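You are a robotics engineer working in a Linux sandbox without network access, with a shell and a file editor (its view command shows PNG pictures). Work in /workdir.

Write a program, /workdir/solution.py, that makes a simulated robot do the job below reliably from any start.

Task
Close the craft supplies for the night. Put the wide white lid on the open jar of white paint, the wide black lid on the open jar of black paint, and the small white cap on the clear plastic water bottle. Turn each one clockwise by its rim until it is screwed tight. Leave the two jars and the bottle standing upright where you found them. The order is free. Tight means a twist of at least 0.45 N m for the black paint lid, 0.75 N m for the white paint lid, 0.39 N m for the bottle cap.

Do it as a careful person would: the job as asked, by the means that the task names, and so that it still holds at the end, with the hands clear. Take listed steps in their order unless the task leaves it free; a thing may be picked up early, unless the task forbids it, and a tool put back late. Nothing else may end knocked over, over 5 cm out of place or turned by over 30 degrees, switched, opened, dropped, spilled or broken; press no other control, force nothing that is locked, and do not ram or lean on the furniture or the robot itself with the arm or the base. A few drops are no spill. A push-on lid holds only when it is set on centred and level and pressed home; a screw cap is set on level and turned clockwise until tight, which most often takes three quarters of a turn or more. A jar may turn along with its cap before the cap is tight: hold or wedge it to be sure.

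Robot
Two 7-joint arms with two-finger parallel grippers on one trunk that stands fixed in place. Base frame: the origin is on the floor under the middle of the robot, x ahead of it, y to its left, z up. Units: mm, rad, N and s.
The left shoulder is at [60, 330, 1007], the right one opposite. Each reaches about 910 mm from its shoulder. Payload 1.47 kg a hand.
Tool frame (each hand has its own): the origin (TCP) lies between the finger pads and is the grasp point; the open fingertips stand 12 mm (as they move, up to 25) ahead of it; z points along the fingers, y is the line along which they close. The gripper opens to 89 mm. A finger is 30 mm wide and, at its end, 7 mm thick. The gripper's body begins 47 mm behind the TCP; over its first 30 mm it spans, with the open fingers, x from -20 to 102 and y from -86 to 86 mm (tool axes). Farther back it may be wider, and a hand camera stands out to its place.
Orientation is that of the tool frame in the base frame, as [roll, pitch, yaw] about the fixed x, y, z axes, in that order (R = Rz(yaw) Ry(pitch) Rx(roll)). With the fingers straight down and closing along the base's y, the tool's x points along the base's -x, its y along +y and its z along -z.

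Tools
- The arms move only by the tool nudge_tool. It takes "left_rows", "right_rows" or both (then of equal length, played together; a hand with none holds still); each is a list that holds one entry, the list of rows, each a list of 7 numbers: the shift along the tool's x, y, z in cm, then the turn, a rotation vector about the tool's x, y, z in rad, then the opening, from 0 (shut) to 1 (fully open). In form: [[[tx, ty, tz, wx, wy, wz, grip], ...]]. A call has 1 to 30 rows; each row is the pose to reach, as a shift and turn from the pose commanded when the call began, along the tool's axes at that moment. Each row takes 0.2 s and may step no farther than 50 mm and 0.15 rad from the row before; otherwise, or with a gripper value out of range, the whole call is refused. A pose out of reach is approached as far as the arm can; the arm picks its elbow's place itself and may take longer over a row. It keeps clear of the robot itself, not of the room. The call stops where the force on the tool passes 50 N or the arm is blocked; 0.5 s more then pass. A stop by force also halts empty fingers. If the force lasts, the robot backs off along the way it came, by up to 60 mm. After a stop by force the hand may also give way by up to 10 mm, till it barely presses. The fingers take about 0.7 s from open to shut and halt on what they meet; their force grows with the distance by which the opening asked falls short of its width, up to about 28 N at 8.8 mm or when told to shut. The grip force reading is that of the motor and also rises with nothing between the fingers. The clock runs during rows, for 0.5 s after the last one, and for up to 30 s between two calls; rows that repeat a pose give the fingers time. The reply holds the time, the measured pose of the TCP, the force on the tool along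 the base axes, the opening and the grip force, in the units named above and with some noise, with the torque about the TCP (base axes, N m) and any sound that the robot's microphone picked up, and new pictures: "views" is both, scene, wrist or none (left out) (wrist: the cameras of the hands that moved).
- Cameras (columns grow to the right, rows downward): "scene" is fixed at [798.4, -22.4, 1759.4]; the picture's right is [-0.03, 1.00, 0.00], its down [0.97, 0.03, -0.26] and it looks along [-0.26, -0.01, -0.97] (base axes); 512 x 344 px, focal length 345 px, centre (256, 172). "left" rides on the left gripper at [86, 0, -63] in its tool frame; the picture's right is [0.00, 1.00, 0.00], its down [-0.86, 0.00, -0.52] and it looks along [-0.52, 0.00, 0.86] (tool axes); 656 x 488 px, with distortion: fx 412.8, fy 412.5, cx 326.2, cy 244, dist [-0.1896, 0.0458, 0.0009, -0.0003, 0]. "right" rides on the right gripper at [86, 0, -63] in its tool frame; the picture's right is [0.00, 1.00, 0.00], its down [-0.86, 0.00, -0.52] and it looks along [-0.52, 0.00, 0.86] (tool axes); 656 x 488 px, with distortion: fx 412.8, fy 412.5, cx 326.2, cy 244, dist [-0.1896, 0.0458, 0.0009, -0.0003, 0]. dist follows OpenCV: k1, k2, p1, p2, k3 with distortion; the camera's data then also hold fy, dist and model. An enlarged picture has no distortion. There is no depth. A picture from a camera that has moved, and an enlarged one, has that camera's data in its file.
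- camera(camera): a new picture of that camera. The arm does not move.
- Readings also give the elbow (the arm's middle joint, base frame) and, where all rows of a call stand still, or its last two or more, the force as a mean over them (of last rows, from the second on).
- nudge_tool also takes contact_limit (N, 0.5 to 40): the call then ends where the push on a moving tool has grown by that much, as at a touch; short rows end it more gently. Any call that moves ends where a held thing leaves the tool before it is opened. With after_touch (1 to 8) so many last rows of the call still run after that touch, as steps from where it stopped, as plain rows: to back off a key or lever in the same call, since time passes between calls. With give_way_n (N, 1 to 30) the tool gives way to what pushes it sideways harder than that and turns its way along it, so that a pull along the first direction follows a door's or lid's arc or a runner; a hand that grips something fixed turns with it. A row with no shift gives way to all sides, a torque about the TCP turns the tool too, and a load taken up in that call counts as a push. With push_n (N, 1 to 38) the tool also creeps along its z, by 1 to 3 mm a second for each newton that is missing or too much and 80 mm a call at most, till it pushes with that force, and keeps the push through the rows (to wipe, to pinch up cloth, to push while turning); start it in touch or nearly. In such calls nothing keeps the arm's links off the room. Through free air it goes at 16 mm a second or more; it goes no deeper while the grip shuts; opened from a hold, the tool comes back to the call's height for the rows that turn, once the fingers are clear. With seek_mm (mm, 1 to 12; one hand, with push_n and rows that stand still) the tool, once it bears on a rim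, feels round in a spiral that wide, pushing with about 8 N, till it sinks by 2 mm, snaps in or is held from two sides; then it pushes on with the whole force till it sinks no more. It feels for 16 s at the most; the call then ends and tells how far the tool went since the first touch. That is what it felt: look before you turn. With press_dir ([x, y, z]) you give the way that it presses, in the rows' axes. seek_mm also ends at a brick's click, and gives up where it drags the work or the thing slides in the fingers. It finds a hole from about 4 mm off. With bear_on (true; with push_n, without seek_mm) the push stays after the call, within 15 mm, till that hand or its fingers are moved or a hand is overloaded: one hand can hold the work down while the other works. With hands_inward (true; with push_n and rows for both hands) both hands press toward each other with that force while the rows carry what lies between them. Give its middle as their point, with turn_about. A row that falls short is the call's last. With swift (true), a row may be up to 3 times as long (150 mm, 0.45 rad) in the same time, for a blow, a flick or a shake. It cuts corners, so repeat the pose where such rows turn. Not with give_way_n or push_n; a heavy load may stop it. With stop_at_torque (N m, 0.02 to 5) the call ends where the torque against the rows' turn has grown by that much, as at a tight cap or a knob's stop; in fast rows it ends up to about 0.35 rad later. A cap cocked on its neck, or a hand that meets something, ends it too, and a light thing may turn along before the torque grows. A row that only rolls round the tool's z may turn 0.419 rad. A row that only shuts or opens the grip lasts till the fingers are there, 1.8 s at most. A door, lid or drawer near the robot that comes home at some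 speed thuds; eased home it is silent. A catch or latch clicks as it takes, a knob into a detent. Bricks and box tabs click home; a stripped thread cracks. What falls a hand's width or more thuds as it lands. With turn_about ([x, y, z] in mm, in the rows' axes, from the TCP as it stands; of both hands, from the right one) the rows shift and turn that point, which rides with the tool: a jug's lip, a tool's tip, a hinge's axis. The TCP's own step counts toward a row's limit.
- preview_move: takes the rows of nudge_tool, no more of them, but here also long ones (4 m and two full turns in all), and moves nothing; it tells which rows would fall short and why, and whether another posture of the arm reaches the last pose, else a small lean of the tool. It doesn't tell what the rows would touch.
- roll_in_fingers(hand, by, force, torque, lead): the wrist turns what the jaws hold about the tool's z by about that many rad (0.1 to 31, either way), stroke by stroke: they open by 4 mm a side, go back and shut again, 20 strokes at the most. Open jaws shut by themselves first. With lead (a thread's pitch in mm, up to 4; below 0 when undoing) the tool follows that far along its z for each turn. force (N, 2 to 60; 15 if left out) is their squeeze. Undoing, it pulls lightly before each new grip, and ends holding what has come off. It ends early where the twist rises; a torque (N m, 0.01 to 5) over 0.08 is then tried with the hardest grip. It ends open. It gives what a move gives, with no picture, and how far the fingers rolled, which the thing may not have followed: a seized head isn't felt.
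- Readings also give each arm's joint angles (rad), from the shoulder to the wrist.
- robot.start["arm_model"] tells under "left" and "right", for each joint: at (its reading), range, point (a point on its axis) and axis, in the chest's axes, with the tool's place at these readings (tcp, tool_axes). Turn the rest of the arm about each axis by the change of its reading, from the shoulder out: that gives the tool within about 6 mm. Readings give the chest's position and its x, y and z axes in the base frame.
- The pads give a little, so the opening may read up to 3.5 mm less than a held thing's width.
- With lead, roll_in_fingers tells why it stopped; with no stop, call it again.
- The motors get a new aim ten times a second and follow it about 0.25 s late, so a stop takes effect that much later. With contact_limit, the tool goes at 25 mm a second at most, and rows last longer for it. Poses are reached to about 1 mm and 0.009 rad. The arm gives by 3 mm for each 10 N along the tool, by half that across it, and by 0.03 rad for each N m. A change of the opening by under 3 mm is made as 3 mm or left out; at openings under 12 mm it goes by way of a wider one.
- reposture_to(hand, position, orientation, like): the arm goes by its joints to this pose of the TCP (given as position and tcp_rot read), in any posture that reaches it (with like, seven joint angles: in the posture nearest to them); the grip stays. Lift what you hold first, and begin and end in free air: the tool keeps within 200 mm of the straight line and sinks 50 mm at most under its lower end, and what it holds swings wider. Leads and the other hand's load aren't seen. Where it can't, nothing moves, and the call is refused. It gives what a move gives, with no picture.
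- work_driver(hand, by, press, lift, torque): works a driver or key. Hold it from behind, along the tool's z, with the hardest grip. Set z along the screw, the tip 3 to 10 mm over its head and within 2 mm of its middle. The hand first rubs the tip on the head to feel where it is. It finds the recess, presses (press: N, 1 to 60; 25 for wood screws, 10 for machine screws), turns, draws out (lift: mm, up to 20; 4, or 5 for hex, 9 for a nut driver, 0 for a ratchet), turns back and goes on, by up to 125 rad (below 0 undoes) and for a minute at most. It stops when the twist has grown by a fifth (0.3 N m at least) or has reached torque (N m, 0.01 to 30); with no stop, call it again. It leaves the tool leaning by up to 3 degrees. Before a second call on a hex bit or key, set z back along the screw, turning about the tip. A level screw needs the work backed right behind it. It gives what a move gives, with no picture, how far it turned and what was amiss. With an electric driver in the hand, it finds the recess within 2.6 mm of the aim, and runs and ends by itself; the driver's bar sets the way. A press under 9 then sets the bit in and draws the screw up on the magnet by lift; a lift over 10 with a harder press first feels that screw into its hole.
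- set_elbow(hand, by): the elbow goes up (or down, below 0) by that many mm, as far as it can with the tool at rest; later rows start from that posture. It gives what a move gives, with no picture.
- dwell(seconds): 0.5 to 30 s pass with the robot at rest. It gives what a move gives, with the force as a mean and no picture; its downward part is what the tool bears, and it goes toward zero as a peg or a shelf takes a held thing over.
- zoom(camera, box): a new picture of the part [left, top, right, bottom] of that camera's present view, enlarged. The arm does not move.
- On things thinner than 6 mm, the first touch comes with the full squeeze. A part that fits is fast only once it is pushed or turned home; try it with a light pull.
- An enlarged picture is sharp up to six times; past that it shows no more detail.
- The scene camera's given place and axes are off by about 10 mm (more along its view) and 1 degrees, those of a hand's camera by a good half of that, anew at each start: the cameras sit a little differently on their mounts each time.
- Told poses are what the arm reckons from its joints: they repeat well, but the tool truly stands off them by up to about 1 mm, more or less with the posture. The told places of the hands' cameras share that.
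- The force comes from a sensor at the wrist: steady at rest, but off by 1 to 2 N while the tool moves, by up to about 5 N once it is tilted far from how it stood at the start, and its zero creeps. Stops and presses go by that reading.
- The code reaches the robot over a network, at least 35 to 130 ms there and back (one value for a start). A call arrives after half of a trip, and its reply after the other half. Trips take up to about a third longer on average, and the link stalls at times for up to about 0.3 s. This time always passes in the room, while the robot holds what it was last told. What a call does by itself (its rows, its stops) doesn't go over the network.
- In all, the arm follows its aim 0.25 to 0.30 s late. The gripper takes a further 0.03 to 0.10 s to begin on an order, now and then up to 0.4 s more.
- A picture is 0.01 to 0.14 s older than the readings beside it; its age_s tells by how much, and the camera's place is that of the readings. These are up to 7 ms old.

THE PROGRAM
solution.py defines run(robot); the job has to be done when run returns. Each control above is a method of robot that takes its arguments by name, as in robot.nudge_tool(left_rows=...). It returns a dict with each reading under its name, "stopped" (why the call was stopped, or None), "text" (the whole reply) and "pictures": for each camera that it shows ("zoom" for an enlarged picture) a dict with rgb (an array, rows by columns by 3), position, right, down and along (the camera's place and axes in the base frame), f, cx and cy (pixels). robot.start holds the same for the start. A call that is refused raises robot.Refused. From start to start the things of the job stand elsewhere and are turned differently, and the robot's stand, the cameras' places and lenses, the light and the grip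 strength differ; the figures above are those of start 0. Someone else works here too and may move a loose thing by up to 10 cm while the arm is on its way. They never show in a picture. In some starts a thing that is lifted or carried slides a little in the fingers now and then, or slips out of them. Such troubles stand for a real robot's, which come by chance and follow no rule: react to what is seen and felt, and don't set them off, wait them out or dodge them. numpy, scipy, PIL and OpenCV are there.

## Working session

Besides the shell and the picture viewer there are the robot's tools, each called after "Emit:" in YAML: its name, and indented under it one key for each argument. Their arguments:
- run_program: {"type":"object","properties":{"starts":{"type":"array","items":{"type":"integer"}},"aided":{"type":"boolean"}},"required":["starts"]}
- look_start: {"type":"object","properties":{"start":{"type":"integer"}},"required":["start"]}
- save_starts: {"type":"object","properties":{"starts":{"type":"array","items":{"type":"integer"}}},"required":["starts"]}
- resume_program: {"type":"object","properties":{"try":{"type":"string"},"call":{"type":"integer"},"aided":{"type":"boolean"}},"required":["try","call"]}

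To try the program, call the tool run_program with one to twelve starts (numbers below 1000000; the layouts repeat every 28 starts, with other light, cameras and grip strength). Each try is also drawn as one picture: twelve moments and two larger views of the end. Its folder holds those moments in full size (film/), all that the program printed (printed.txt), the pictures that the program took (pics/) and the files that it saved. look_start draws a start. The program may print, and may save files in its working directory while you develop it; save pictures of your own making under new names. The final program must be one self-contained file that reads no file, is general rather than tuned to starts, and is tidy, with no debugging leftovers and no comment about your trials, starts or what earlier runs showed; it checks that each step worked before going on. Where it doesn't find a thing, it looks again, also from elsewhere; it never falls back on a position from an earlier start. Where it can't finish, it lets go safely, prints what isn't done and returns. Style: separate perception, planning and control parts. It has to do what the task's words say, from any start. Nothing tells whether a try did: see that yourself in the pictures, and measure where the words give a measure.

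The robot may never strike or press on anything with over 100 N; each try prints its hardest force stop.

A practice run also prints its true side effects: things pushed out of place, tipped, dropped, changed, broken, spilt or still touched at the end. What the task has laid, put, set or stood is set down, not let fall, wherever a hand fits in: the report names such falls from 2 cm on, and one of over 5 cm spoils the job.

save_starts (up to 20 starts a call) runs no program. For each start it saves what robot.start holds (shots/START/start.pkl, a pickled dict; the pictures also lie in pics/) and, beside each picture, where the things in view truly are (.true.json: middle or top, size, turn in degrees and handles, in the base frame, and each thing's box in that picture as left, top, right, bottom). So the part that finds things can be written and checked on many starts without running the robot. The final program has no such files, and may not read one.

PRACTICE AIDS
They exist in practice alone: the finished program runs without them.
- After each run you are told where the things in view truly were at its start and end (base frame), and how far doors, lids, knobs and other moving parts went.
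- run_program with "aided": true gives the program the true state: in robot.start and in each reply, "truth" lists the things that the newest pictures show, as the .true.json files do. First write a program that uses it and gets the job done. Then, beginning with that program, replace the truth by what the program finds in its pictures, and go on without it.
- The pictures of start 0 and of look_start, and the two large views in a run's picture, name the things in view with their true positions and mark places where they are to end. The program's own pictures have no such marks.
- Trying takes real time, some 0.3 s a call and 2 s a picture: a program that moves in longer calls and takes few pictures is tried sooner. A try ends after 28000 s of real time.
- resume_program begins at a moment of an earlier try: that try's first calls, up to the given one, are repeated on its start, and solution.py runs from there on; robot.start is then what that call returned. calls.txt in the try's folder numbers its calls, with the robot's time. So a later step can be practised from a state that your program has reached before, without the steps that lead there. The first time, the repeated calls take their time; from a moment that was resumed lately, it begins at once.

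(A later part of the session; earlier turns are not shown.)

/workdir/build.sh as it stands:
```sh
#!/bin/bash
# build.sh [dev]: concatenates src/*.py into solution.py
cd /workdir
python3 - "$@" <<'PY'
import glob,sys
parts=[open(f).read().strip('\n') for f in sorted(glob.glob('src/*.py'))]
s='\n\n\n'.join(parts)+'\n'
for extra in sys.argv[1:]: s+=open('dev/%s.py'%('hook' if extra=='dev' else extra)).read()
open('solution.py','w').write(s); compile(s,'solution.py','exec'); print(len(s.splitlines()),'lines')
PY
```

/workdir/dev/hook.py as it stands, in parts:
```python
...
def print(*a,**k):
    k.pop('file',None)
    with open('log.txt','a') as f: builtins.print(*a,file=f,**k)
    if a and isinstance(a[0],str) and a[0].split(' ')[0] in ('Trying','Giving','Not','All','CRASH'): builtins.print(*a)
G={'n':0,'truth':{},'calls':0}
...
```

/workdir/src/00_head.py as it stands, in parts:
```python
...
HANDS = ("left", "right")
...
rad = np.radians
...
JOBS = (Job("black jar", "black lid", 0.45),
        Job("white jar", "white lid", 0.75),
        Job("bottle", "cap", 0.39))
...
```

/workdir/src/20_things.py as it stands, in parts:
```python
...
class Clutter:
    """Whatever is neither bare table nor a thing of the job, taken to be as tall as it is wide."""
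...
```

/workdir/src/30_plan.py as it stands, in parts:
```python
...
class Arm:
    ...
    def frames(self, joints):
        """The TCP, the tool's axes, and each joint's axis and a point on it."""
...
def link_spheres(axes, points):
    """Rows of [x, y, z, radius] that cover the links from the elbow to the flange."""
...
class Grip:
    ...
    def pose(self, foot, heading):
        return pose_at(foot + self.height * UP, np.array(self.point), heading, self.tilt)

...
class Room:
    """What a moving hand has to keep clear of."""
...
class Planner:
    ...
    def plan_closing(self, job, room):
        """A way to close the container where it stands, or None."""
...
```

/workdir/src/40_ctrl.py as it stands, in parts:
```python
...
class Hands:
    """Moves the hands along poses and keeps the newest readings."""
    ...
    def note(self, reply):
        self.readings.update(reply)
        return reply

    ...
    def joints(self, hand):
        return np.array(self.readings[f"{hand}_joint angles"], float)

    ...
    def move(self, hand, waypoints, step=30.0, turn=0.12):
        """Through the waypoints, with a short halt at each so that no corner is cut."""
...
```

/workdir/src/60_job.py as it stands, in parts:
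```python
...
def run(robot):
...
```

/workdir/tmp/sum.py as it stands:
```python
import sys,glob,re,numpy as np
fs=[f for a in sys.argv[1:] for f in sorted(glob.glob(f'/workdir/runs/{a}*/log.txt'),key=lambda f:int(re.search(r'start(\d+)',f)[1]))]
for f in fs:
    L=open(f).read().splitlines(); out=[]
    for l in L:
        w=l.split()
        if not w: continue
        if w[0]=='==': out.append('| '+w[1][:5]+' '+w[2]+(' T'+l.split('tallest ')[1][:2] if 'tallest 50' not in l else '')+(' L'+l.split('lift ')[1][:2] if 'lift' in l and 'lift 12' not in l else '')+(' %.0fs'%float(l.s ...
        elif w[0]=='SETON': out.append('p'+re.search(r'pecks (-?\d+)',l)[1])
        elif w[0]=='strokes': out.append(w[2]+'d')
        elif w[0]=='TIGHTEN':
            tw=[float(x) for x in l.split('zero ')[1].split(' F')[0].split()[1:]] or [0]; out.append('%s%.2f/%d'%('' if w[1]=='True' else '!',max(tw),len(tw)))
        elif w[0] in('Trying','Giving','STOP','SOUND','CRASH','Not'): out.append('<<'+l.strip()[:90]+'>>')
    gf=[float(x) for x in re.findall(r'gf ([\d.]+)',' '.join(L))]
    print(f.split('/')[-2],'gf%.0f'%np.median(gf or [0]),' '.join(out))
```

Emit:
run_program:
  starts: [17,18,19,20,21,22,23,24,25,26,27,6]
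  aided: true

```text
start 17: the program ran to its end; ended at 737 s after 463 calls; force stops 0; side effects: none; picture: runs/019_start17/film.png
truly, at the start (base frame, mm): white paint jar middle [605.0, 35.0, 793.0], turned -81.0 degrees; black paint jar middle [474.0, -31.0, 793.0], turned -122.0 degrees; water bottle middle [576.0, -65.0, 854.0], turned -162.0 degrees; white paint lid middle [530.0, 120.0, 766.0], turned -90.0 degrees; black paint lid middle [530.0, -220.0, 766.0], turned -90.0 degrees
truly, at the end (base frame, mm): white paint jar middle [605.0, 37.0, 793.0], turned -82.0 degrees; black paint jar middle [473.0, -32.0, 793.0], turned -124.0 degrees; water bottle middle [576.0, -66.0, 854.0], turned -162.0 degrees; bottle cap middle [576.0, -66.0, 944.0], turned 13.0 degrees
truly, parts that move: loaded glue stick slides from 0 (shut) to 126 (open) mm: 0 at the start, 0 to 0 on the way, 0 at the end
All three lids are screwed tight.

start 18: the program ran to its end; ended at 497 s after 288 calls; force stops 0; side effects: none; picture: runs/019_start18/film.png
truly, at the start (base frame, mm): white paint jar middle [476.0, 193.0, 793.0], turned -141.0 degrees; black paint jar middle [508.0, -269.0, 793.0], turned 97.0 degrees; water bottle middle [602.0, -81.0, 854.0], turned -180.0 degrees; black paint lid middle [580.0, -170.0, 766.0], turned -90.0 degrees
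truly, at the end (base frame, mm): white paint jar middle [487.0, 196.0, 793.0], turned -137.0 degrees; black paint jar middle [508.0, -269.0, 793.0], turned 96.0 degrees; water bottle middle [601.0, -82.0, 854.0], turned 179.0 degrees; black paint lid middle [508.0, -269.0, 823.0], turned 28.0 degrees; white paint lid middle [487.0, 196.0, 823.0], turned 54.0 degrees; bottle cap middle [601.0, -82.0, 944.0], turned 32.0 degrees
truly, parts that move: loaded glue stick slides from 0 (shut) to 126 (open) mm: 0 at the start, 0 to 0 on the way, 0 at the end; glue gun trigger turns from 0 (shut) to 17 (open) degrees: -0 at the start, -0 to -0 on the way, -0 at the end
All three lids are screwed tight.

start 19: the program ran to its end; ended at 439 s after 256 calls; force stops 0; side effects: none; picture: runs/019_start19/film.png
truly, at the start (base frame, mm): white paint jar middle [570.0, 248.0, 793.0], turned 67.0 degrees; black paint jar middle [389.0, -215.0, 793.0], turned -154.0 degrees; water bottle middle [610.0, -83.0, 854.0], turned -171.0 degrees; white paint lid middle [480.0, 120.0, 766.0], turned -90.0 degrees; black paint lid middle [480.0, -220.0, 766.0], turned -90.0 degrees; wood offcut middle [669.0, 41.0, 764.0], turned -105.0 degrees
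truly, at the end (base frame, mm): white paint jar middle [570.0, 247.0, 793.0], turned 65.0 degrees; black paint jar middle [389.0, -215.0, 793.0], turned -154.0 degrees; water bottle middle [609.0, -83.0, 854.0], turned -173.0 degrees; black paint lid middle [389.0, -215.0, 823.0], turned 5.0 degrees; white paint lid middle [570.0, 247.0, 823.0], turned 135.0 degrees; bottle cap middle [609.0, -83.0, 944.0], turned 11.0 degrees
truly, parts that move: loaded glue stick slides from 0 (shut) to 126 (open) mm: 0 at the start, 0 to 0 on the way, 0 at the end; glue gun trigger turns from 0 (shut) to 17 (open) degrees: -0 at the start, -0 to -0 on the way, -0 at the end
All three lids are screwed tight.

start 20: the program ran to its end; ended at 486 s after 284 calls; force stops 0; side effects: none; picture: runs/019_start20/film.png
truly, at the start (base frame, mm): white paint jar middle [441.0, 86.0, 793.0], turned 22.0 degrees; black paint jar middle [448.0, -147.0, 793.0], turned 6.0 degrees; water bottle middle [654.0, 60.0, 854.0], turned 113.0 degrees; white paint lid middle [530.0, 170.0, 766.0], turned -90.0 degrees; black paint lid middle [530.0, -170.0, 766.0], turned -90.0 degrees
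truly, at the end (base frame, mm): white paint jar middle [441.0, 86.0, 793.0], turned 22.0 degrees; black paint jar middle [448.0, -147.0, 793.0], turned 5.0 degrees; water bottle middle [654.0, 59.0, 854.0], turned 113.0 degrees; black paint lid middle [448.0, -147.0, 823.0], turned 16.0 degrees; white paint lid middle [441.0, 86.0, 823.0], turned 13.0 degrees
truly, parts that move: loaded glue stick slides from 0 (shut) to 126 (open) mm: 0 at the start, 0 to 0 on the way, 0 at the end; glue gun trigger turns from 0 (shut) to 17 (open) degrees: -0 at the start, -0 to -0 on the way, -0 at the end
All three lids are screwed tight.

start 21: the program ran to its end; ended at 571 s after 326 calls; force stops 0; side effects: none; picture: runs/019_start21/film.png
truly, at the start (base frame, mm): white paint jar middle [318.0, 70.0, 793.0], turned 14.0 degrees; black paint jar middle [395.0, -240.0, 793.0], turned 26.0 degrees; water bottle middle [733.0, 46.0, 854.0], turned -170.0 degrees; black paint lid middle [380.0, -120.0, 766.0], turned -90.0 degrees; bottle cap middle [520.0, -80.0, 768.0], turned -90.0 degrees; white paint lid middle [380.0, 220.0, 766.0], turned -90.0 degrees; high digit cube middle [595.0, -145.0, 774.0], turned -73.0 degrees; wood offcut middle [569.0, 141.0, 764.0], turned -105.0 degrees; wood offcut middle [595.0, 193.0, 764.0], turned -50.0 degrees
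truly, at the end (base frame, mm): white paint jar middle [317.0, 72.0, 793.0], turned 10.0 degrees; black paint jar middle [395.0, -240.0, 793.0], turned 26.0 degrees; water bottle middle [734.0, 46.0, 854.0], turned -169.0 degrees; blank plaque middle [585.0, 330.0, 766.0], turned -86.0 degrees; white paint lid middle [317.0, 72.0, 823.0], turned 11.0 degrees; black paint lid middle [380.0, -120.0, 766.0], turned -90.0 degrees; rough plaque middle [580.0, 530.0, 766.0], turned -95.0 degrees; glue gun cord middle [585.0, -559.0, 768.0]
truly, parts that move: loaded glue stick slides from 0 (shut) to 126 (open) mm: 0 at the start, 0 to 0 on the way, 0 at the end; glue gun trigger turns from 0 (shut) to 17 (open) degrees: -0 at the start, -0 to -0 on the way, -0 at the end
Trying again, because the left hand fell short of its aim.
Trying again, because the left hand fell short of its aim.
Trying again, because the left hand fell short of its aim.
Trying again, because the left hand fell short of its aim.
Trying again, because the left hand fell short of its aim.
Trying again, because the left hand fell short of its aim.
Trying again, because the left hand fell short of its aim.
Trying again, because the left hand fell short of its aim.
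Trying again, because the left hand fell short of its aim.
Trying again, because the left hand fell short of its aim.
Trying again, because the left hand fell short of its aim.
Trying again, because the left hand fell short of its aim.
Not done: the black lid is not screwed tight.

start 22: the program ran to its end; ended at 746 s after 473 calls; force stops 0; side effects: none; picture: runs/019_start22/film.png
truly, at the start (base frame, mm): white paint jar middle [658.0, 165.0, 793.0], turned 176.0 degrees; black paint jar middle [621.0, -9.0, 793.0], turned 33.0 degrees; water bottle middle [737.0, -76.0, 854.0], turned 86.0 degrees; white paint lid middle [530.0, 220.0, 766.0], turned -90.0 degrees; black paint lid middle [530.0, -120.0, 766.0], turned -90.0 degrees; wood offcut middle [719.0, 141.0, 764.0], turned -105.0 degrees
truly, at the end (base frame, mm): white paint jar middle [658.0, 165.0, 793.0], turned 175.0 degrees; black paint jar middle [621.0, -9.0, 793.0], turned 33.0 degrees; water bottle middle [737.0, -73.0, 854.0], turned 87.0 degrees
truly, parts that move: loaded glue stick slides from 0 (shut) to 126 (open) mm: 0 at the start, 0 to 0 on the way, 0 at the end; glue gun trigger turns from 0 (shut) to 17 (open) degrees: -0 at the start, -0 to -0 on the way, -0 at the end
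All three lids are screwed tight.

start 23: the program ran to its end; ended at 746 s after 501 calls; force stops 0; side effects: none; picture: runs/019_start23/film.png
truly, at the start (base frame, mm): white paint jar middle [592.0, 280.0, 793.0], turned -104.0 degrees; black paint jar middle [797.0, 31.0, 793.0], turned 100.0 degrees; water bottle middle [737.0, -103.0, 854.0], turned -180.0 degrees; black paint lid middle [530.0, -170.0, 766.0], turned -90.0 degrees
truly, at the end (base frame, mm): white paint jar middle [595.0, 279.0, 793.0], turned -108.0 degrees; black paint jar middle [798.0, 31.0, 793.0], turned 102.0 degrees; water bottle middle [738.0, -101.0, 854.0], turned -178.0 degrees; white paint lid middle [595.0, 279.0, 823.0], turned 9.0 degrees
truly, parts that move: loaded glue stick slides from 0 (shut) to 126 (open) mm: 0 at the start, 0 to 0 on the way, 0 at the end; glue gun trigger turns from 0 (shut) to 17 (open) degrees: -0 at the start, -0 to -0 on the way, -0 at the end
All three lids are screwed tight.

start 24: the program ran to its end; ended at 664 s after 439 calls; force stops 0; side effects: none; picture: runs/019_start24/film.png
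truly, at the start (base frame, mm): white paint jar middle [664.0, -3.0, 793.0], turned -160.0 degrees; black paint jar middle [559.0, -77.0, 793.0], turned -89.0 degrees; water bottle middle [798.0, -37.0, 854.0], turned -169.0 degrees; white paint lid middle [580.0, 170.0, 766.0], turned -90.0 degrees; black paint lid middle [580.0, -170.0, 766.0], turned -90.0 degrees
truly, at the end (base frame, mm): white paint jar middle [663.0, -4.0, 793.0], turned -160.0 degrees; black paint jar middle [559.0, -77.0, 793.0], turned -89.0 degrees; water bottle middle [797.0, -39.0, 854.0], turned -172.0 degrees
truly, parts that move: loaded glue stick slides from 0 (shut) to 126 (open) mm: 0 at the start, 0 to 0 on the way, 0 at the end; glue gun trigger turns from 0 (shut) to 17 (open) degrees: -0 at the start, -0 to -0 on the way, -0 at the end
All three lids are screwed tight.

start 25: the program ran to its end; ended at 795 s after 502 calls; force stops 0; side effects: none; picture: runs/019_start25/film.png
truly, at the start (base frame, mm): white paint jar middle [408.0, 47.0, 793.0], turned 110.0 degrees; black paint jar middle [387.0, -40.0, 793.0], turned 87.0 degrees; water bottle middle [607.0, 85.0, 854.0], turned 170.0 degrees; white paint lid middle [480.0, 220.0, 766.0], turned -90.0 degrees; black paint lid middle [480.0, -120.0, 766.0], turned -90.0 degrees; bottle cap middle [620.0, -80.0, 768.0], turned -90.0 degrees; wood offcut middle [669.0, 141.0, 764.0], turned -105.0 degrees; wood offcut middle [695.0, 193.0, 764.0], turned -50.0 degrees
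truly, at the end (base frame, mm): white paint jar middle [407.0, 47.0, 793.0], turned 102.0 degrees; black paint jar middle [386.0, -39.0, 793.0], turned 86.0 degrees; water bottle middle [606.0, 84.0, 854.0], turned 170.0 degrees; bottle cap middle [606.0, 84.0, 944.0], turned 2.0 degrees; white paint lid middle [407.0, 47.0, 823.0], turned -52.0 degrees; black paint lid middle [386.0, -39.0, 823.0], turned 25.0 degrees
truly, parts that move: loaded glue stick slides from 0 (shut) to 126 (open) mm: 0 at the start, 0 to 0 on the way, 0 at the end; glue gun trigger turns from 0 (shut) to 17 (open) degrees: -0 at the start, -0 to -0 on the way, -0 at the end
Trying again, because the black jar slid down in the fingers.
Trying again, because the white jar slid down in the fingers.
Trying again, because the white jar slid down in the fingers.
All three lids are screwed tight.

start 26: the program ran to its end; ended at 558 s after 331 calls; force stops 0; side effects: none; picture: runs/019_start26/film.png
truly, at the start (base frame, mm): white paint jar middle [404.0, 12.0, 793.0], turned 156.0 degrees; black paint jar middle [589.0, -225.0, 793.0], turned -99.0 degrees; water bottle middle [608.0, 84.0, 854.0], turned 84.0 degrees; black paint lid middle [480.0, -120.0, 766.0], turned -90.0 degrees; white paint lid middle [480.0, 220.0, 766.0], turned -90.0 degrees
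truly, at the end (base frame, mm): white paint jar middle [405.0, 12.0, 793.0], turned 155.0 degrees; black paint jar middle [587.0, -227.0, 793.0], turned -100.0 degrees; water bottle middle [607.0, 83.0, 854.0], turned 84.0 degrees; black paint lid middle [587.0, -227.0, 823.0], turned 26.0 degrees; bottle cap middle [607.0, 83.0, 944.0], turned 5.0 degrees
truly, parts that move: loaded glue stick slides from 0 (shut) to 126 (open) mm: 0 at the start, 0 to 0 on the way, 0 at the end; glue gun trigger turns from 0 (shut) to 17 (open) degrees: -0 at the start, -0 to -0 on the way, -0 at the end
All three lids are screwed tight.

start 27: the program ran to its end; ended at 792 s after 514 calls; force stops 0; side effects: none; picture: runs/019_start27/film.png
truly, at the start (base frame, mm): white paint jar middle [548.0, 279.0, 793.0], turned 140.0 degrees; black paint jar middle [549.0, 50.0, 793.0], turned 31.0 degrees; water bottle middle [863.0, 159.0, 854.0], turned -19.0 degrees; black paint lid middle [530.0, -170.0, 766.0], turned -90.0 degrees; white paint lid middle [530.0, 170.0, 766.0], turned -90.0 degrees
truly, at the end (base frame, mm): white paint jar middle [548.0, 278.0, 793.0], turned 141.0 degrees; black paint jar middle [549.0, 50.0, 793.0], turned 30.0 degrees; water bottle middle [863.0, 159.0, 854.0], turned -18.0 degrees; white paint lid middle [548.0, 278.0, 823.0], turned 14.0 degrees
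truly, parts that move: loaded glue stick slides from 0 (shut) to 126 (open) mm: 0 at the start, 0 to 0 on the way, 0 at the end; glue gun trigger turns from 0 (shut) to 17 (open) degrees: -0 at the start, -0 to -0 on the way, -0 at the end
All three lids are screwed tight.

start 6: the program ran to its end; ended at 648 s after 398 calls; force stops 0; side effects: none; picture: runs/019_start6/film.png
truly, at the start (base frame, mm): white paint jar middle [751.0, -37.0, 793.0], turned 3.0 degrees; black paint jar middle [394.0, -278.0, 793.0], turned -38.0 degrees; water bottle middle [549.0, -95.0, 854.0], turned -44.0 degrees; white paint lid middle [480.0, 120.0, 766.0], turned -90.0 degrees; black paint lid middle [480.0, -220.0, 766.0], turned -90.0 degrees
truly, at the end (base frame, mm): white paint jar middle [751.0, -38.0, 793.0], turned -13.0 degrees; black paint jar middle [393.0, -279.0, 793.0], turned -39.0 degrees; water bottle middle [548.0, -95.0, 854.0], turned -44.0 degrees; black paint lid middle [393.0, -279.0, 823.0], turned 2.0 degrees; bottle cap middle [548.0, -95.0, 944.0], turned 12.0 degrees
truly, parts that move: loaded glue stick slides from 0 (shut) to 126 (open) mm: 0 at the start, 0 to 0 on the way, 0 at the end; glue gun trigger turns from 0 (shut) to 17 (open) degrees: -0 at the start, -0 to -0 on the way, -0 at the end
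Trying again, because the white jar slid down in the fingers.
All three lids are screwed tight.
```

```bash
cd /workdir && python3 tmp/sum.py 019 | sed 's/<<Trying again, because the left hand fell short of its aim.>>/<short>/g; s/Trying again, because //g'; grep -h -e weights -e ' sag' runs/019*/log.txt | sed 's/.*weights//; s/ c[0-9]* t[0-9]*//' | cut -c1-90 | paste -sd' ' | cut -c1-3500
```

```text
019_start6 gf26 | close black p4 246d 0.60/10 | carry white | close white p1 246d 0.96/11 | carry white <<the white jar slid down in the fingers.>> | carry white | close bottle p4 248d 0.51/10
019_start17 gf28 | carry black | close black p1 249d 0.57/8 | carry black | carry white | close white p5 244d 0.99/12 | carry white | close bottle p2 249d 0.50/9
019_start18 gf28 | close black p3 248d 0.62/10 | close white p7 247d 1.03/11 | close bottle p8 249d 0.52/9
019_start19 gf28 | close black p1 248d 0.58/8 | close white p2 247d 0.91/11 | close bottle p4 249d 0.51/9
019_start20 gf28 | close black p2 245d 0.60/11 | close white p6 244d 1.01/12 | close bottle p2 249d 0.51/8
019_start21 gf28 | close black <short> | close black <short> | close black <short> | close black <short> | close black <short> | close black <short> <short> | close black <short> | close black <short> | close black <short> <short> | close black <short> | close white p2 243d 0.98/14 | carry bottle | close bottle p1 249d 0.53/11 | carry bottle <<Not done: the black lid is not screwed tight.>>
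019_start22 gf28 | carry black | close black p1 246d 0.60/10 | carry black | carry white | close white p1 245d 1.05/13 | carry white | carry bottle L24 12s | close bottle p4 250d 0.51/10 | carry bottle
019_start23 gf28 | carry black | close black p1 249d 0.58/9 | carry black | carry white | close white p1 244d 1.00/13 | carry white | carry bottle | close bottle p1 250d 0.49/9 | carry bottle
019_start24 gf28 | close black p1 244d 0.63/12 | carry white | close white p1 245d 1.00/12 | carry white | carry bottle | close bottle p1 250d 0.53/11 | carry bottle
019_start25 gf28 | carry black <<the black jar slid down in the fingers.>> | carry black | close black p1 248d 0.65/10 | carry black | carry white <<the white jar slid down in the fingers.>> | carry white | close white p1 244d 0.99/12 | carry white <<the white jar slid down in the fingers.>> | carry white | close bottle p3 250d 0.54/11
019_start26 gf28 | close white p1 246d 0.91/11 | carry black | close black p6 247d 0.58/9 | carry black | close bottle p5 250d 0.54/8
019_start27 gf28 | close black p1 247d 0.62/10 | carry white | close white p6 244d 0.96/12 | carry white | carry bottle | close bottle p8 248d 0.54/10 | carry bottle
 [1.6 1.6 1.4]  [1.6 1.4 1.5]  [1.5 1.3 1.5 1.3 1.4 1.3 1.3 1.4 1.4 1.1 1.3 1.4 1.4 1.4 1.2 1.3 1.3 1.2 1.2 1.2 1.  1.2   [1.6 1.8 1.5 1.8 1.8 1.6 1.4 1.7 1.6 1.6 1.6 1.5 1.5 1.6 1.6 1.7 1.6 1.3 1.7 1.5 1.9 1.6    sag 0.0 true 0  [3.1 3.2 3.1 3.5 3.2]   sag 4.0 true -1  [3.3 3.2 3.1 3.  3.3]  [1.2 1.5 1.5 1.6 1.5]  [1.5 2.1 1.6 1.5 2. ]  [1.5 1.5 1.6 1.6 1.3 1.5 1.4]  [1.9 1.4 1.6 1.4 1.4 1.6 1.8]   sag 0.0 true -1  [3.1 3.1 2.9 3.3 3.  3.3 3.  3.2 3.2]   sag 0.0 true -1  [3.3 3.5 3.4 3.6 3.4 3.4 3.3 3.4 3.4]  [1.5 1.4 1.5 1.6 1.4 1.5 1.7 1.5]  [1.3 1.3 1.1 1.4 1.5 1.1 1.4 1.4]  [1.4 1.9 1.2 1.3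 1.3 1.3 1.2 1.3 1.2 1.3 1.4 1.1]  [1.5 1.6 1.3 1.1 1.5 1.3 1.4 1.5 1.2 1.3 1.5]   sag 0.0 true 0  [3.2 3.2 3.2 3.2 3.3 3.3 3.5 2.9 3.2]   sag 0.0 true -2  [3.2 3.2 3.4 3.2 3.  3.2 3.1 3.2]  [1.5 1.4 1.6 1.5 1.3 1.5]  [1.7 1.5 1.6 1.5 1.5 1.4]   sag 0.0 true -2  [3.1 3.1 3.2 3.  3.2 3.1 3.2 3.2 3.  3.2 3.1 3.1]   sag 4.0 true 0  [3.3 3.4 3.3 3.4 3.5 3.4 3.2 3.5 3.4 3.2 3.3 3.3]  [0.]  [1.3 1.4 1.6 1.5 1.7 1.3 1.6 1.6 1.5 1.3 1.3 1.7 1.8 1.7 1.3 1.7 1.6]  [1.6 1.4 1.6 2.1 1.9 1.6 1.8 1.7 1.8 1.7 1.9 1.6 2.2 1.6 1.5 1.7 1.6]  [ 1.4 -2.5]  [1.2 1.4 1.2 1.1 1.2 1.2 1.4 1.2]  [0.2]  [1.8 1.7 1.8 1.7 1.9 1.2 1.3 1.5 1.3]  [1.5 1.3 1.4 1.3]  [1.6 1.6 1.4 1.4]  [1.4 1.4 1.5 1.4 1.6 1.4 1.5 1.5 1.4 1.5 1.5 1.4 1.6 1.3 1.6 1.4 1.4 1.5 1.7 1.7 1.4 1.4   [1.5 1.4 1.3 1.4 1.4 1.4 1.3 1.5 1.5 1.2 1.6 1.3 1.3 1.3 1.7 1.4 1.5 1.4 1.5]   sag 4.0 true 3  [3.3 3.3 3.  3.3 3.5 3.1 3.4 3.1 3.3 3.6 3.2 3.1 3.1]   sag 4.0 true 2  [3.5 3.5 3.4 3.8 3.3 3.4 3.4 3.6 3.3 3.7 3.2 3.6 3.4]  [1.4 1.2 1.  1.2 1.  0.8 1.4 0.9 1.2 0.9 1.2 1.2 1.3 1.  1.  1.6]  [-2.6]  [1.4 1.5 1.4 1.3 1.4 1.5 1.5 1.6 1.4 1.5 1.7 1.5 1.3 1.5 1.4 1.4]
```

View /workdir/runs/019_start21/film.png

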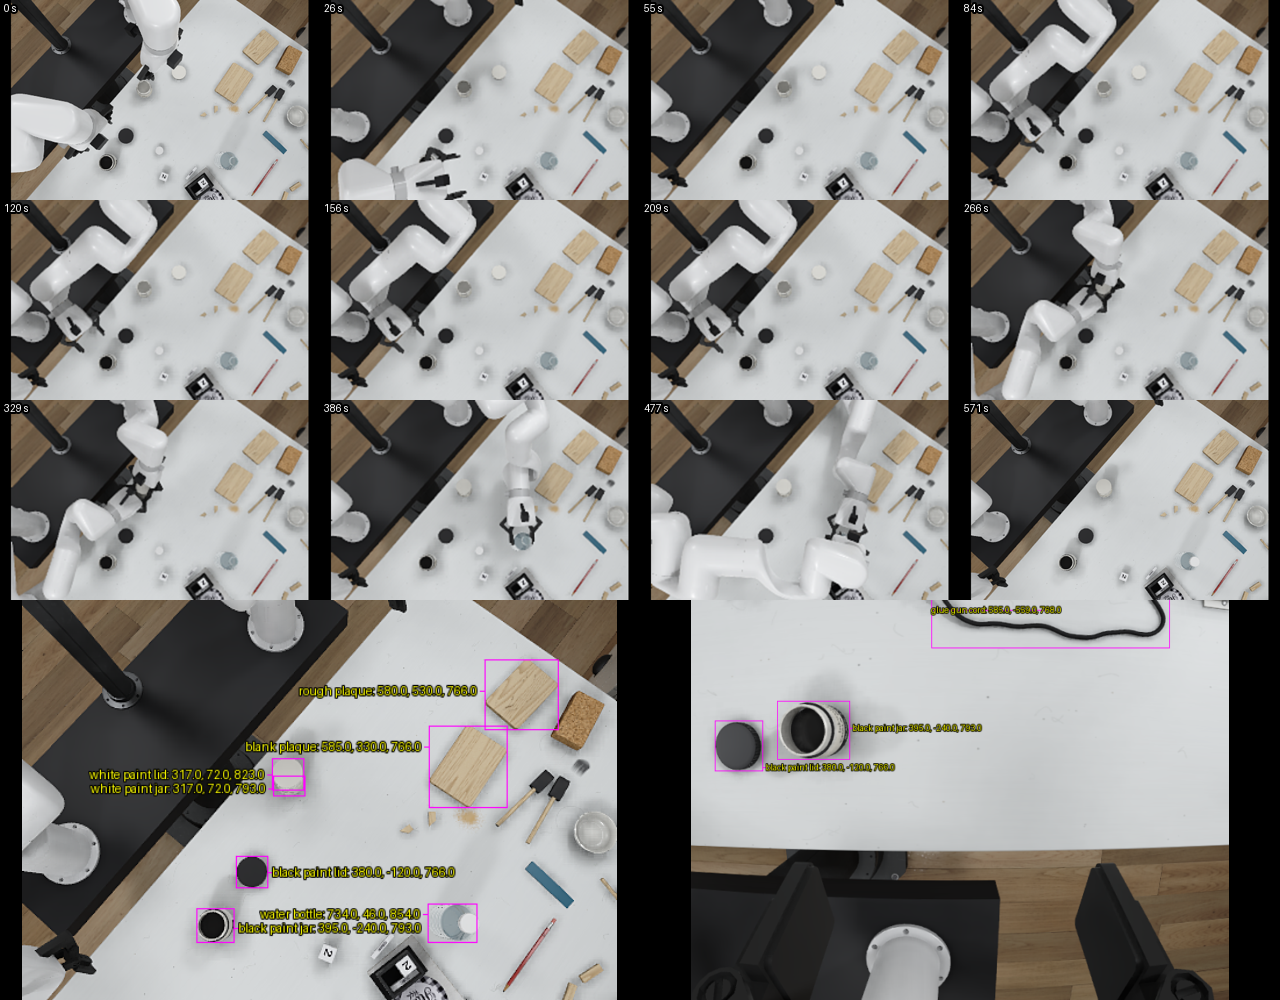

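```bash
cd /workdir && grep -m3 -e '==' -e Trying -e locate runs/019_start21/log.txt | cut -c1-200; sed -n 36,46p runs/019_start21/calls.txt; echo; grep -A12 'close white' runs/019_start18/log.txt | cut -c1-220; echo; grep -B7 -A2 Trying runs/019_start6/log.txt | cut -c1-200; grep -e held -e SETON runs/019_start25/log.txt | cut -c1-200; grep -h held runs/019*/log.txt | awk '{print}' | cut -c1-60 | sort -t'[' -k2 | grep -v 'tilt 0'
```

```text
== close black jar hold left -10 t23 lean 20 stroke [  7.5 -27.5] pick 33 tallest 50.0 plan 2.7s
Trying again, because the left hand fell short of its aim.
== close black jar hold left -10 t23 lean 20 stroke [  7.5 -27.5] pick 33 tallest 50.0 plan 0.7s
36 58.0 s nudge_tool
37 58.0 s zoom
38 58.1 s zoom
39 58.2 s zoom
40 58.2 s zoom
41 66.7 s nudge_tool
42 72.1 s nudge_tool
43 73.7 s reposture_to
44 74.8 s nudge_tool
45 74.9 s zoom
46 75.0 s zoom

== close white jar hold right 85 t23 lean 20 stroke [102.5  67.5] pick 73 tallest 50.0 plan 0.1s
  locate white jar moved [-0.1 -0.8 -0.2] err [ 0.5 -1.3  0.1] score 0.52
  locate white jar moved [-0.9  0.4 -0.1] err [-0.4 -1.  -0. ] score 0.50
  grasped white jar w 59.7 gf 28.2 F [-1.9, -2.0, 1.7] c122 t206
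  locate white lid moved [-0.3  0.9 -0.9] err [ 0.2  0.3 -0.6] score 0.39
  locate white lid moved [-0.5 -0.4 -0.1] err [-0.3 -0.2 -0.7] score 0.27
  grasped white lid w 60.3 gf 28.0 F [0.4, -0.4, 0.0] c128 t215
  held white lid slid [-0.  -0.2  0.4] tilt 1 c130 t219
  SETON white lid pecks 7 at [ 1.5 -2. ] z [ 0.1  0.9  0.3  0.5  0.5  0.4  0.2  0.6 -5.8] c149 t250
  grasped white lid w 59.7 gf 27.9 F [-0.1, -0.4, 0.1] c152 t254
  strokes turned 247 [(0.04, 3.7, 0), (0.06, 1.1, 0), (0.04, 3.1, 0), (0.04, 2.3, 0), (0.04, 1.1, 0), (0.06, 1.7, 0), (0.13, 0.2, 0), (-0.34, 0.5, 1)]
  TIGHTEN True needed 0.75 zero -0.03 0.36 0.43 0.48 0.56 0.63 0.68 0.74 0.82 0.89 0.94 1.03 F [0.6, -1.8, 0.4] c195 t331
survey {'black jar': ([508.0, -269.0], 0.4), 'white jar': ([477.0, 193.0], 0.3), 'bottle': ([602.0, -81.0], 0.3), 'cap': ([720.0, -131.0], 1.3)} c209 t353

  TIGHTEN True needed 0.75 zero 0.04 0.24 0.35 0.41 0.48 0.56 0.64 0.68 0.76 0.79 0.90 0.96 F [-2.0, 0.4, 0.3] c240 t394
survey {'black jar': ([392.0, -279.0], 1.0), 'white jar': ([460.0, -1.0], 0.5), 'bottle': ([546.0, -95.0], 3.0), 'cap': ([619.0, -181.0], 1.2)} c255 t417
== carry white jar left t70 [-77.8 -28.1] to [750.7 -38. ] lift 12 3 tallest 50.0 plan 2.2s
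  locate white jar moved [ 0.8 -0.2 -1. ] err [ 0.5 -0.5 -0.5] score 0.50
  locate white jar moved [ 0.2 -0.5 -0.5] err [ 0.7 -1.  -0.9] score 0.29
  grasped white jar w 61.2 gf 25.9 F [-0.5, 0.6, 0.1] c262 t432
  set down [460.5  -2.2 773.6] weights [-2.6] c266 t438
Trying again, because the white jar slid down in the fingers.
survey {'black jar': ([392.0, -279.0], 1.0), 'white jar': ([461.0, -2.0], 1.4), 'bottle': ([546.0, -95.0], 3.0), 'cap': ([619.0, -181.0], 1.2)} c275 t448
== carry white jar left t70 [-77.7 -28.1] to [750.7 -38. ] lift 12 3 tallest 50.0 plan 2.2s
  held black lid slid [ 0.5  0.2 -0.6] tilt 0 c119 t182
  SETON black lid pecks 1 at [ 0.1 -0.5] z [-0.2 -0.2 -6.4] c126 t195
  held white lid slid [ 0.2 -1.2  1.3] tilt 1 c308 t476
  SETON white lid pecks 1 at [0.2 0.5] z [-0.4 -0.2 -6.9] c315 t489
  held cap slid [ 0.4 -1.9  1.1] tilt 1 c443 t693
  SETON cap pecks 3 at [-1.5 -0.1] z [ 0.   0.2  0.1  0.1 -9.3] c454 t713
  held white lid slid [ 0.2 -1.2  1.3] tilt 1 c308 t476
  held cap slid [ 0.4 -1.9  1.1] tilt 1 c443 t693
  held white lid slid [ 1.2 -0.7  0.3] tilt 1 c253 t392
  held black lid slid [ 1.6 -1.   0.3] tilt 1 c47 t73
  held white lid slid [-0.  -0.2  0.4] tilt 1 c130 t219
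  held black lid slid [-0.1  1.5  0.9] tilt 1 c50 t66
  held white lid slid [-0.2 -0.1 -0.7] tilt 1 c187 t306
  held white lid slid [-0.4 -0.9  1. ] tilt 1 c249 t361
  held black lid slid [-0.5  0.2 -1.2] tilt 1 c46 t74
  held cap slid [0.  1.9 0.2] tilt 1 c218 t374
```

```bash
cd /workdir && grep -A14 'close bottle' runs/019_start18/log.txt | cut -c1-200
```

```text
== close bottle hold left -55 t10 lean 20 stroke [ -45. -125.] pick -73 tallest 50.0 plan 0.1s
  locate bottle moved [-0.   0.  -0.7] err [ 0.3 -0.1 -0.5] score 0.48
  locate bottle moved [-0.1 -0.2 -0.3] err [ 0.2 -0.3 -0.8] score 0.46
  grasped bottle w 61.2 gf 27.4 F [1.1, 0.0, 3.0] c216 t368
  locate cap moved [ 2.2  2.3 -0.3] err [ 2.5  1.1 -0. ] score 0.37
  locate cap moved [-0.5 -0.3 -0.2] err [ 2.   0.8 -0.3] score 0.24
  grasped cap w 31.5 gf 27.9 F [-0.7, -1.1, 1.4] c222 t378
  held cap slid [ 1.2 -0.6  0.4] tilt 0 c225 t385
  SETON cap pecks 8 at [-1.7  1. ] z [ -0.6  -1.2  -0.7  -0.5  -0.8  -0.8  -0.7  -1.   -0.9 -10.5] c246 t420
  grasped cap w 31.2 gf 28.5 F [-0.9, -1.0, 0.7] c249 t424
  strokes turned 249 [(0.07, 1.7, 0), (0.03, 0.9, 0), (0.06, 1.0, 0), (-0.19, 0.9, 1)]
  TIGHTEN True needed 0.39 zero -0.04 0.25 0.26 0.32 0.36 0.38 0.42 0.47 0.49 0.52 F [-2.9, -2.3, 1.9] c274 t475
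survey {'black jar': ([508.0, -269.0], 0.4), 'white jar': ([488.0, 196.0], 0.6), 'bottle': ([602.0, -82.0], 0.7)} c288 t496
All three lids are screwed tight.
END c288 t496 real 640
```

View /workdir/runs/019_start18/film.png

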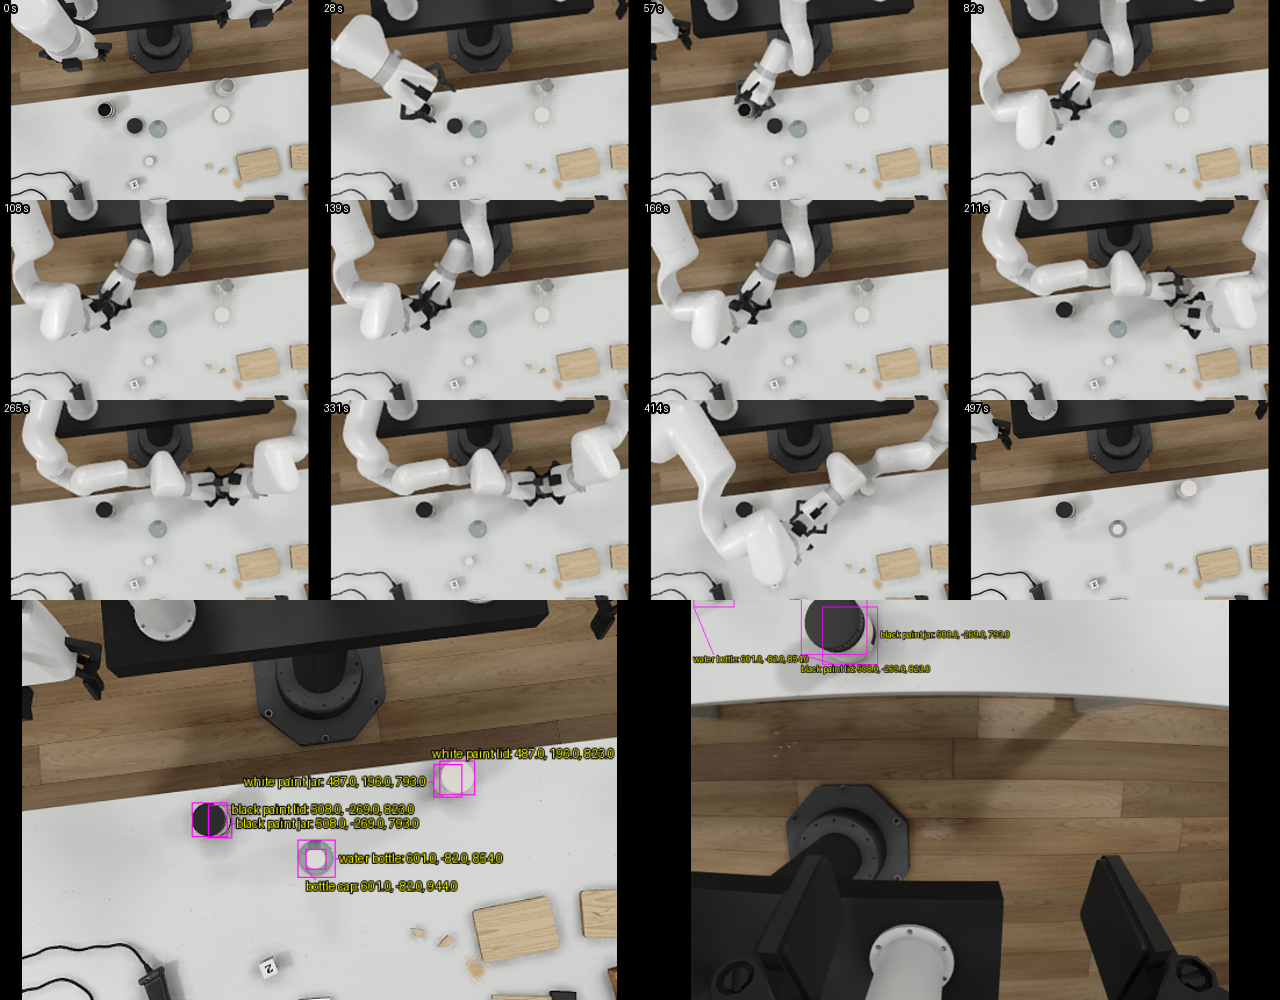

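```bash
cd /workdir && cat > dev/x2.py <<'EOF'

def _run(robot):
    np.set_printoptions(precision=2)
    H=Hands(robot); G['H']=H
    builtins.print(robot.start['text'][:900] if 'short' in robot.start['text'] or 'reach' in robot.start['text'] else '')
    for h in HANDS: builtins.print(h,H.joints(h).tolist(),H.pose(h),H.readings[h+'_elbow'])
    robot.zoom(camera='scene',box=[150,0,400,168])
    robot.camera(camera='right')
EOF
./build.sh dev x2
```

```text
1694 lines
```

Emit:
resume_program:
  try: "019_start21"
  call: 41

```text
start 21: the program ran to its end; ended at 67 s after 2 calls; force stops 0; side effects: none; picture: runs/020_start21/film.png
truly, at the start (base frame, mm): white paint jar middle [318.0, 70.0, 793.0], turned 14.0 degrees; black paint jar middle [395.0, -240.0, 793.0], turned 26.0 degrees; water bottle middle [733.0, 46.0, 854.0], turned -170.0 degrees; black paint lid middle [380.0, -120.0, 766.0], turned -90.0 degrees; bottle cap middle [520.0, -80.0, 768.0], turned -90.0 degrees; white paint lid middle [380.0, 220.0, 766.0], turned -90.0 degrees; high digit cube middle [595.0, -145.0, 774.0], turned -73.0 degrees; wood offcut middle [569.0, 141.0, 764.0], turned -105.0 degrees; wood offcut middle [595.0, 193.0, 764.0], turned -50.0 degrees
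truly, at the end (base frame, mm): white paint jar middle [318.0, 70.0, 793.0], turned 14.0 degrees; black paint jar middle [395.0, -240.0, 793.0], turned 26.0 degrees; water bottle middle [733.0, 46.0, 854.0], turned -170.0 degrees; black paint lid middle [380.0, -120.0, 766.0], turned -90.0 degrees; bottle cap middle [520.0, -80.0, 768.0], turned -90.0 degrees; high digit cube middle [595.0, -145.0, 774.0], turned -73.0 degrees; loaded glue stick middle [684.0, -262.0, 776.0], slid to 0.0 (shut 0.0, open 126.0); month bar middle [669.0, -68.0, 765.0], turned 87.0 degrees; glue gun trigger middle [665.0, -378.0, 776.0], turned to -0.0 degrees (shut 0.0, open 17.0); glue gun middle [663.0, -389.0, 776.0], turned -67.0 degrees; glue gun cord middle [585.0, -559.0, 768.0]; white paint lid middle [380.0, 220.0, 766.0], turned -90.0 degrees; low digit cube middle [722.0, -69.0, 782.0], turned -104.0 degrees
truly, parts that move: loaded glue stick slides from 0 (shut) to 126 (open) mm: 0 at the start, 0 to 0 on the way, 0 at the end; glue gun trigger turns from 0 (shut) to 17 (open) degrees: -0 at the start, -0 to -0 on the way, -0 at the end
time_s: 66.7
left_position: [303.1, -215.0, 834.3]
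left_tcp_rot: [3.136, -1.15, -0.164]
left_ft_force: [0.2, 0.2, 0.1]
left_wrist_torque: [-0.01, 0.02, -0.02]
left_width: 88.7
left_grip_force: 0.1
left_joint angles: [0.726, 0.813, 0.887, 1.957, -1.895, 1.538, 2.4]
left_elbow: [209.0, 143.0, 1184.1]
left hand out of reach, approached as far as the arm can: row 23 (row 23: the arm would meet the other arm; short by 9.0 mm and 0.017 rad)
right_position: [329.8, -400.1, 1077.3]
right_tcp_rot: [-3.141, -0.351, -0.002]
right_ft_force: [0.6, -0.7, -0.6]
right_wrist_torque: [0.09, 0.05, 0.02]
right_width: 88.3
right_grip_force: 0.1
right_joint angles: [-0.082, -1.014, -0.157, 2.578, -0.073, 1.227, -0.175]
right_elbow: [-161.2, -319.8, 1206.0]
left joints allow a turn about the tool's z of: [0.0, -0.698]
chest position: [-0.1, -0.0, 1007.2]
chest axes: [[1.0, 0.0, 0.0], [0.0, 1.0, 0.0], [0.0, 0.0
left [0.726, 0.813, 0.887, 1.957, -1.895, 1.538, 2.4] [ 303.1  -215.    834.3    -0.17    0.42] [209.0, 143.0, 1184.1]
right [-0.082, -1.014, -0.157, 2.578, -0.073, 1.227, -0.175] [ 329.8  -400.1  1077.3    -0.      1.22] [-161.2, -319.8, 1206.0]
```

Emit:
resume_program:
  try: "019_start18"
  call: 216

```text
start 18: the program ran to its end; ended at 368 s after 2 calls; force stops 0; side effects: water bottle is still touched; picture: runs/021_start18/film.png
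truly, at the start (base frame, mm): white paint jar middle [476.0, 193.0, 793.0], turned -141.0 degrees; black paint jar middle [508.0, -269.0, 793.0], turned 97.0 degrees; water bottle middle [602.0, -81.0, 854.0], turned -180.0 degrees; black paint lid middle [580.0, -170.0, 766.0], turned -90.0 degrees
truly, at the end (base frame, mm): white paint jar middle [483.0, 193.0, 793.0], turned -136.0 degrees; black paint jar middle [508.0, -269.0, 793.0], turned 96.0 degrees; water bottle middle [602.0, -82.0, 854.0], turned 180.0 degrees; bottle cap middle [720.0, -130.0, 768.0], turned -90.0 degrees; black paint lid middle [508.0, -269.0, 823.0], turned 28.0 degrees; high digit cube middle [795.0, -195.0, 774.0], turned -73.0 degrees; wood offcut middle [769.0, 91.0, 764.0], turned -105.0 degrees; white paint lid middle [483.0, 193.0, 823.0], turned 55.0 degrees; month bar middle [869.0, -118.0, 765.0], turned 87.0 degrees; wood offcut middle [795.0, 143.0, 764.0], turned -50.0 degrees; low digit cube middle [922.0, -119.0, 782.0], turned -104.0 degrees; block calendar middle [969.0, -151.0, 782.0], turned -104.0 degrees; blank plaque middle [785.0, 280.0, 766.0], turned -86.0 degrees; house sign middle [1003.0, -146.0, 764.0], turned -102.0 degrees; glue gun middle [863.0, -439.0, 776.0], turned -67.0 degrees
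truly, parts that move: loaded glue stick slides from 0 (shut) to 126 (open) mm: 0 at the start, 0 to 0 on the way, 0 at the end; glue gun trigger turns from 0 (shut) to 17 (open) degrees: -0 at the start, -0 to -0 on the way, -0 at the end

left [2.74, -1.435, -2.035, 2.061, -0.405, -0.712, -1.04] [596.5  -73.5  856.7   -0.97   0.17] [347.8, 402.3, 1023.1]
right [-0.089, -1.012, -0.155, 2.576, -0.065, 1.229, -0.187] [ 329.6  -399.9  1077.1     0.01    1.22] [-160.9, -317.9, 1205.8]
```

```bash
cd /workdir && ./build.sh >/dev/null && ls runs/019_start18/*.pkl runs/021_start18/pics && cat > tmp/j1.py <<'EOF'
import pickle,glob,sys,numpy as np
sys.path.insert(0,'/workdir'); import solution as S
np.set_printoptions(precision=2,suppress=True,linewidth=200)
def load(run,k):
    d=pickle.load(open(sorted(glob.glob(f'/workdir/runs/{run}/*_survey.pkl'))[k],'rb'))
    c=S.Clutter.__new__(S.Clutter); c.__dict__.update(d['clutter'])
    n=int(run.split('start')[1]); st=pickle.load(open(f'/workdir/shots/{n%28 if n>39 else n}/start.pkl','rb'))
    return S.Planner(st),S.Room(d['table'],d['feet'],c)
if __name__=='__main__':
    P,room=load('019_start18',2); plan=P.plan_closing(S.JOBS[2],room); a=P.arms['left']
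    print(plan.hold.joints,np.array(plan.hold.way))
    for q in (plan.hold.joints,np.array([2.74,-1.435,-2.035,2.061,-0.405,-0.712,-1.04])):
        f=a.frames(q); sp=S.link_spheres(*f[2:]); print(f[0]); print(np.c_[sp,np.hypot(np.maximum(np.hypot(sp[:,0]-477,sp[:,1]-193)-31,0),np.maximum(sp[:,2]-830,0))-sp[:,3]])
    print(a.points,a.axes,a.zero)
EOF
python3 tmp/j1.py
```

```text
runs/019_start18/01_survey.pkl
runs/019_start18/02_hover.pkl
runs/019_start18/03_survey.pkl
runs/019_start18/04_hover.pkl
runs/019_start18/05_survey.pkl
runs/019_start18/06_hover.pkl
runs/019_start18/07_survey.pkl

runs/021_start18/pics:
254_zoom.json
254_zoom.png
255_right.json
255_right.png
[ 2.74 -1.43 -2.03  2.07 -0.38 -0.72 -1.05] [[ 329.97  400.09 1077.      0.      1.22]
 [ 545.77   -0.43 1077.     -0.96    0.17]
 [ 545.77   -0.43  872.65   -0.96    0.17]]
[595.96 -73.08 856.79]
[[ 348.59  400.88 1024.83   70.    218.92]
 [ 361.12  324.03  984.28   65.    145.98]
 [ 373.64  247.19  943.72   75.     67.39]
 [ 386.17  170.34  903.16   80.     16.29]
 [ 409.9   107.81  832.68   52.     25.49]
 [ 387.5    79.19  892.51   52.     77.83]
 [ 455.02   70.62  872.75   58.     44.66]]
[596.78 -73.53 856.58]
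[[ 348.52  401.51 1023.38   70.    218.37]
 [ 361.64  324.84  982.68   65.    145.  ]
 [ 374.75  248.17  941.98   75.     65.69]
 [ 387.87  171.5   901.28   80.     13.61]
 [ 412.67  109.13  830.85   52.     22.71]
 [ 389.29   80.52  890.31   52.     74.88]
 [ 456.97   71.4   871.32   58.     43.07]]
[[  59.97  330.09 1007.  ]
 [  59.97  330.09 1007.  ]
 [ -21.12  404.9  1278.4 ]
 [  19.68  378.3  1298.  ]
 [ 297.14  196.04 1412.5 ]
 [ 297.14  196.04 1412.5 ]
 [ 360.13  153.43 1315.5 ]] [[ 0.    0.   -1.  ]
 [ 0.68  0.74  0.  ]
 [ 0.28 -0.26 -0.93]
 [ 0.56  0.82 -0.06]
 [-0.82  0.56 -0.11]
 [ 0.56  0.83  0.  ]
 [ 0.    0.    1.  ]] [ 0.74 -0.39 -0.15  1.84 -0.06  1.68 -2.55]
```

```bash
cd /workdir && python3 - <<'EOF'
from PIL import Image
import glob
fs=sorted(glob.glob('runs/021_start18/pics/*zoom*.png'))+sorted(glob.glob('runs/020_start21/pics/*zoom*.png'))
ims=[Image.open(f).convert('RGB').resize((640,430)) for f in fs[-2:]]
m=Image.new('RGB',(1280,430)); [m.paste(i,(640*k,0)) for k,i in enumerate(ims)]; m.save('tmp/m.png'); print(fs)
EOF
```

```text
['runs/021_start18/pics/254_zoom.png', 'runs/020_start21/pics/052_zoom.png']
```

View /workdir/tmp/m.png

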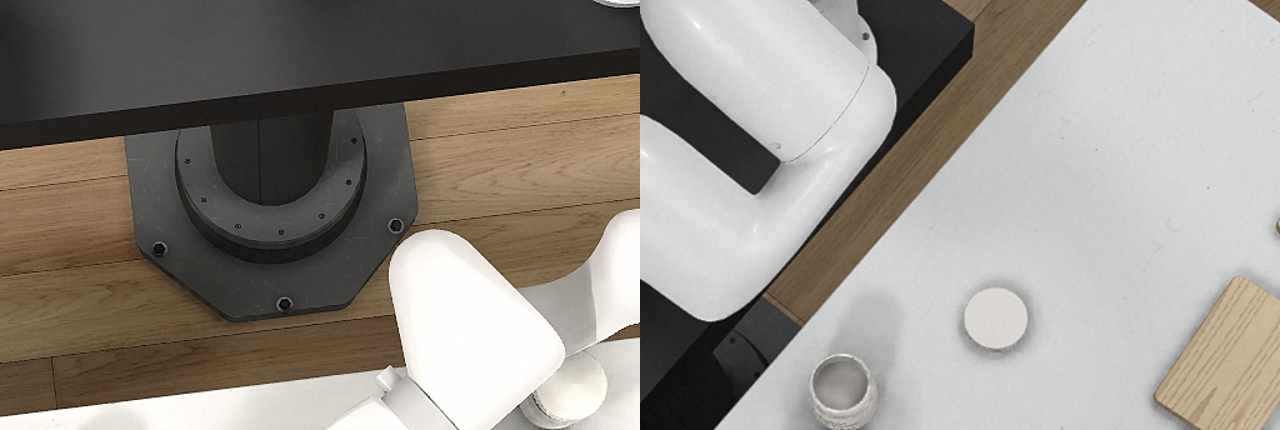

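```bash
cd /workdir && cat > dev/x2.py <<'EOF'

def _run(robot):
    H=Hands(robot); G['H']=H; out=[]
    def shot(cam,**k):
        r=H.note(robot.zoom(camera='scene',**k) if k else robot.camera(camera=cam)); out.append((list(r['pictures'].values())[0],H.joints('left'),H.joints('right')))
    shot('scene',box=[200,0,512,210])
    for p in ([640,-260,1077,rad(100),rad(-5)],[700,-100,1060,rad(125),rad(0)]):
        H.move('right',[np.array(p,float)]); shot('right')
    H.move('right',[np.r_[450,-300,1077,rad(60),rad(10)],np.r_[330,-200,960,rad(80),rad(-25)]]); shot('right')
    pickle.dump(out,open('arm.pkl','wb'))
EOF
./build.sh dev x2
```

```text
1696 lines
```

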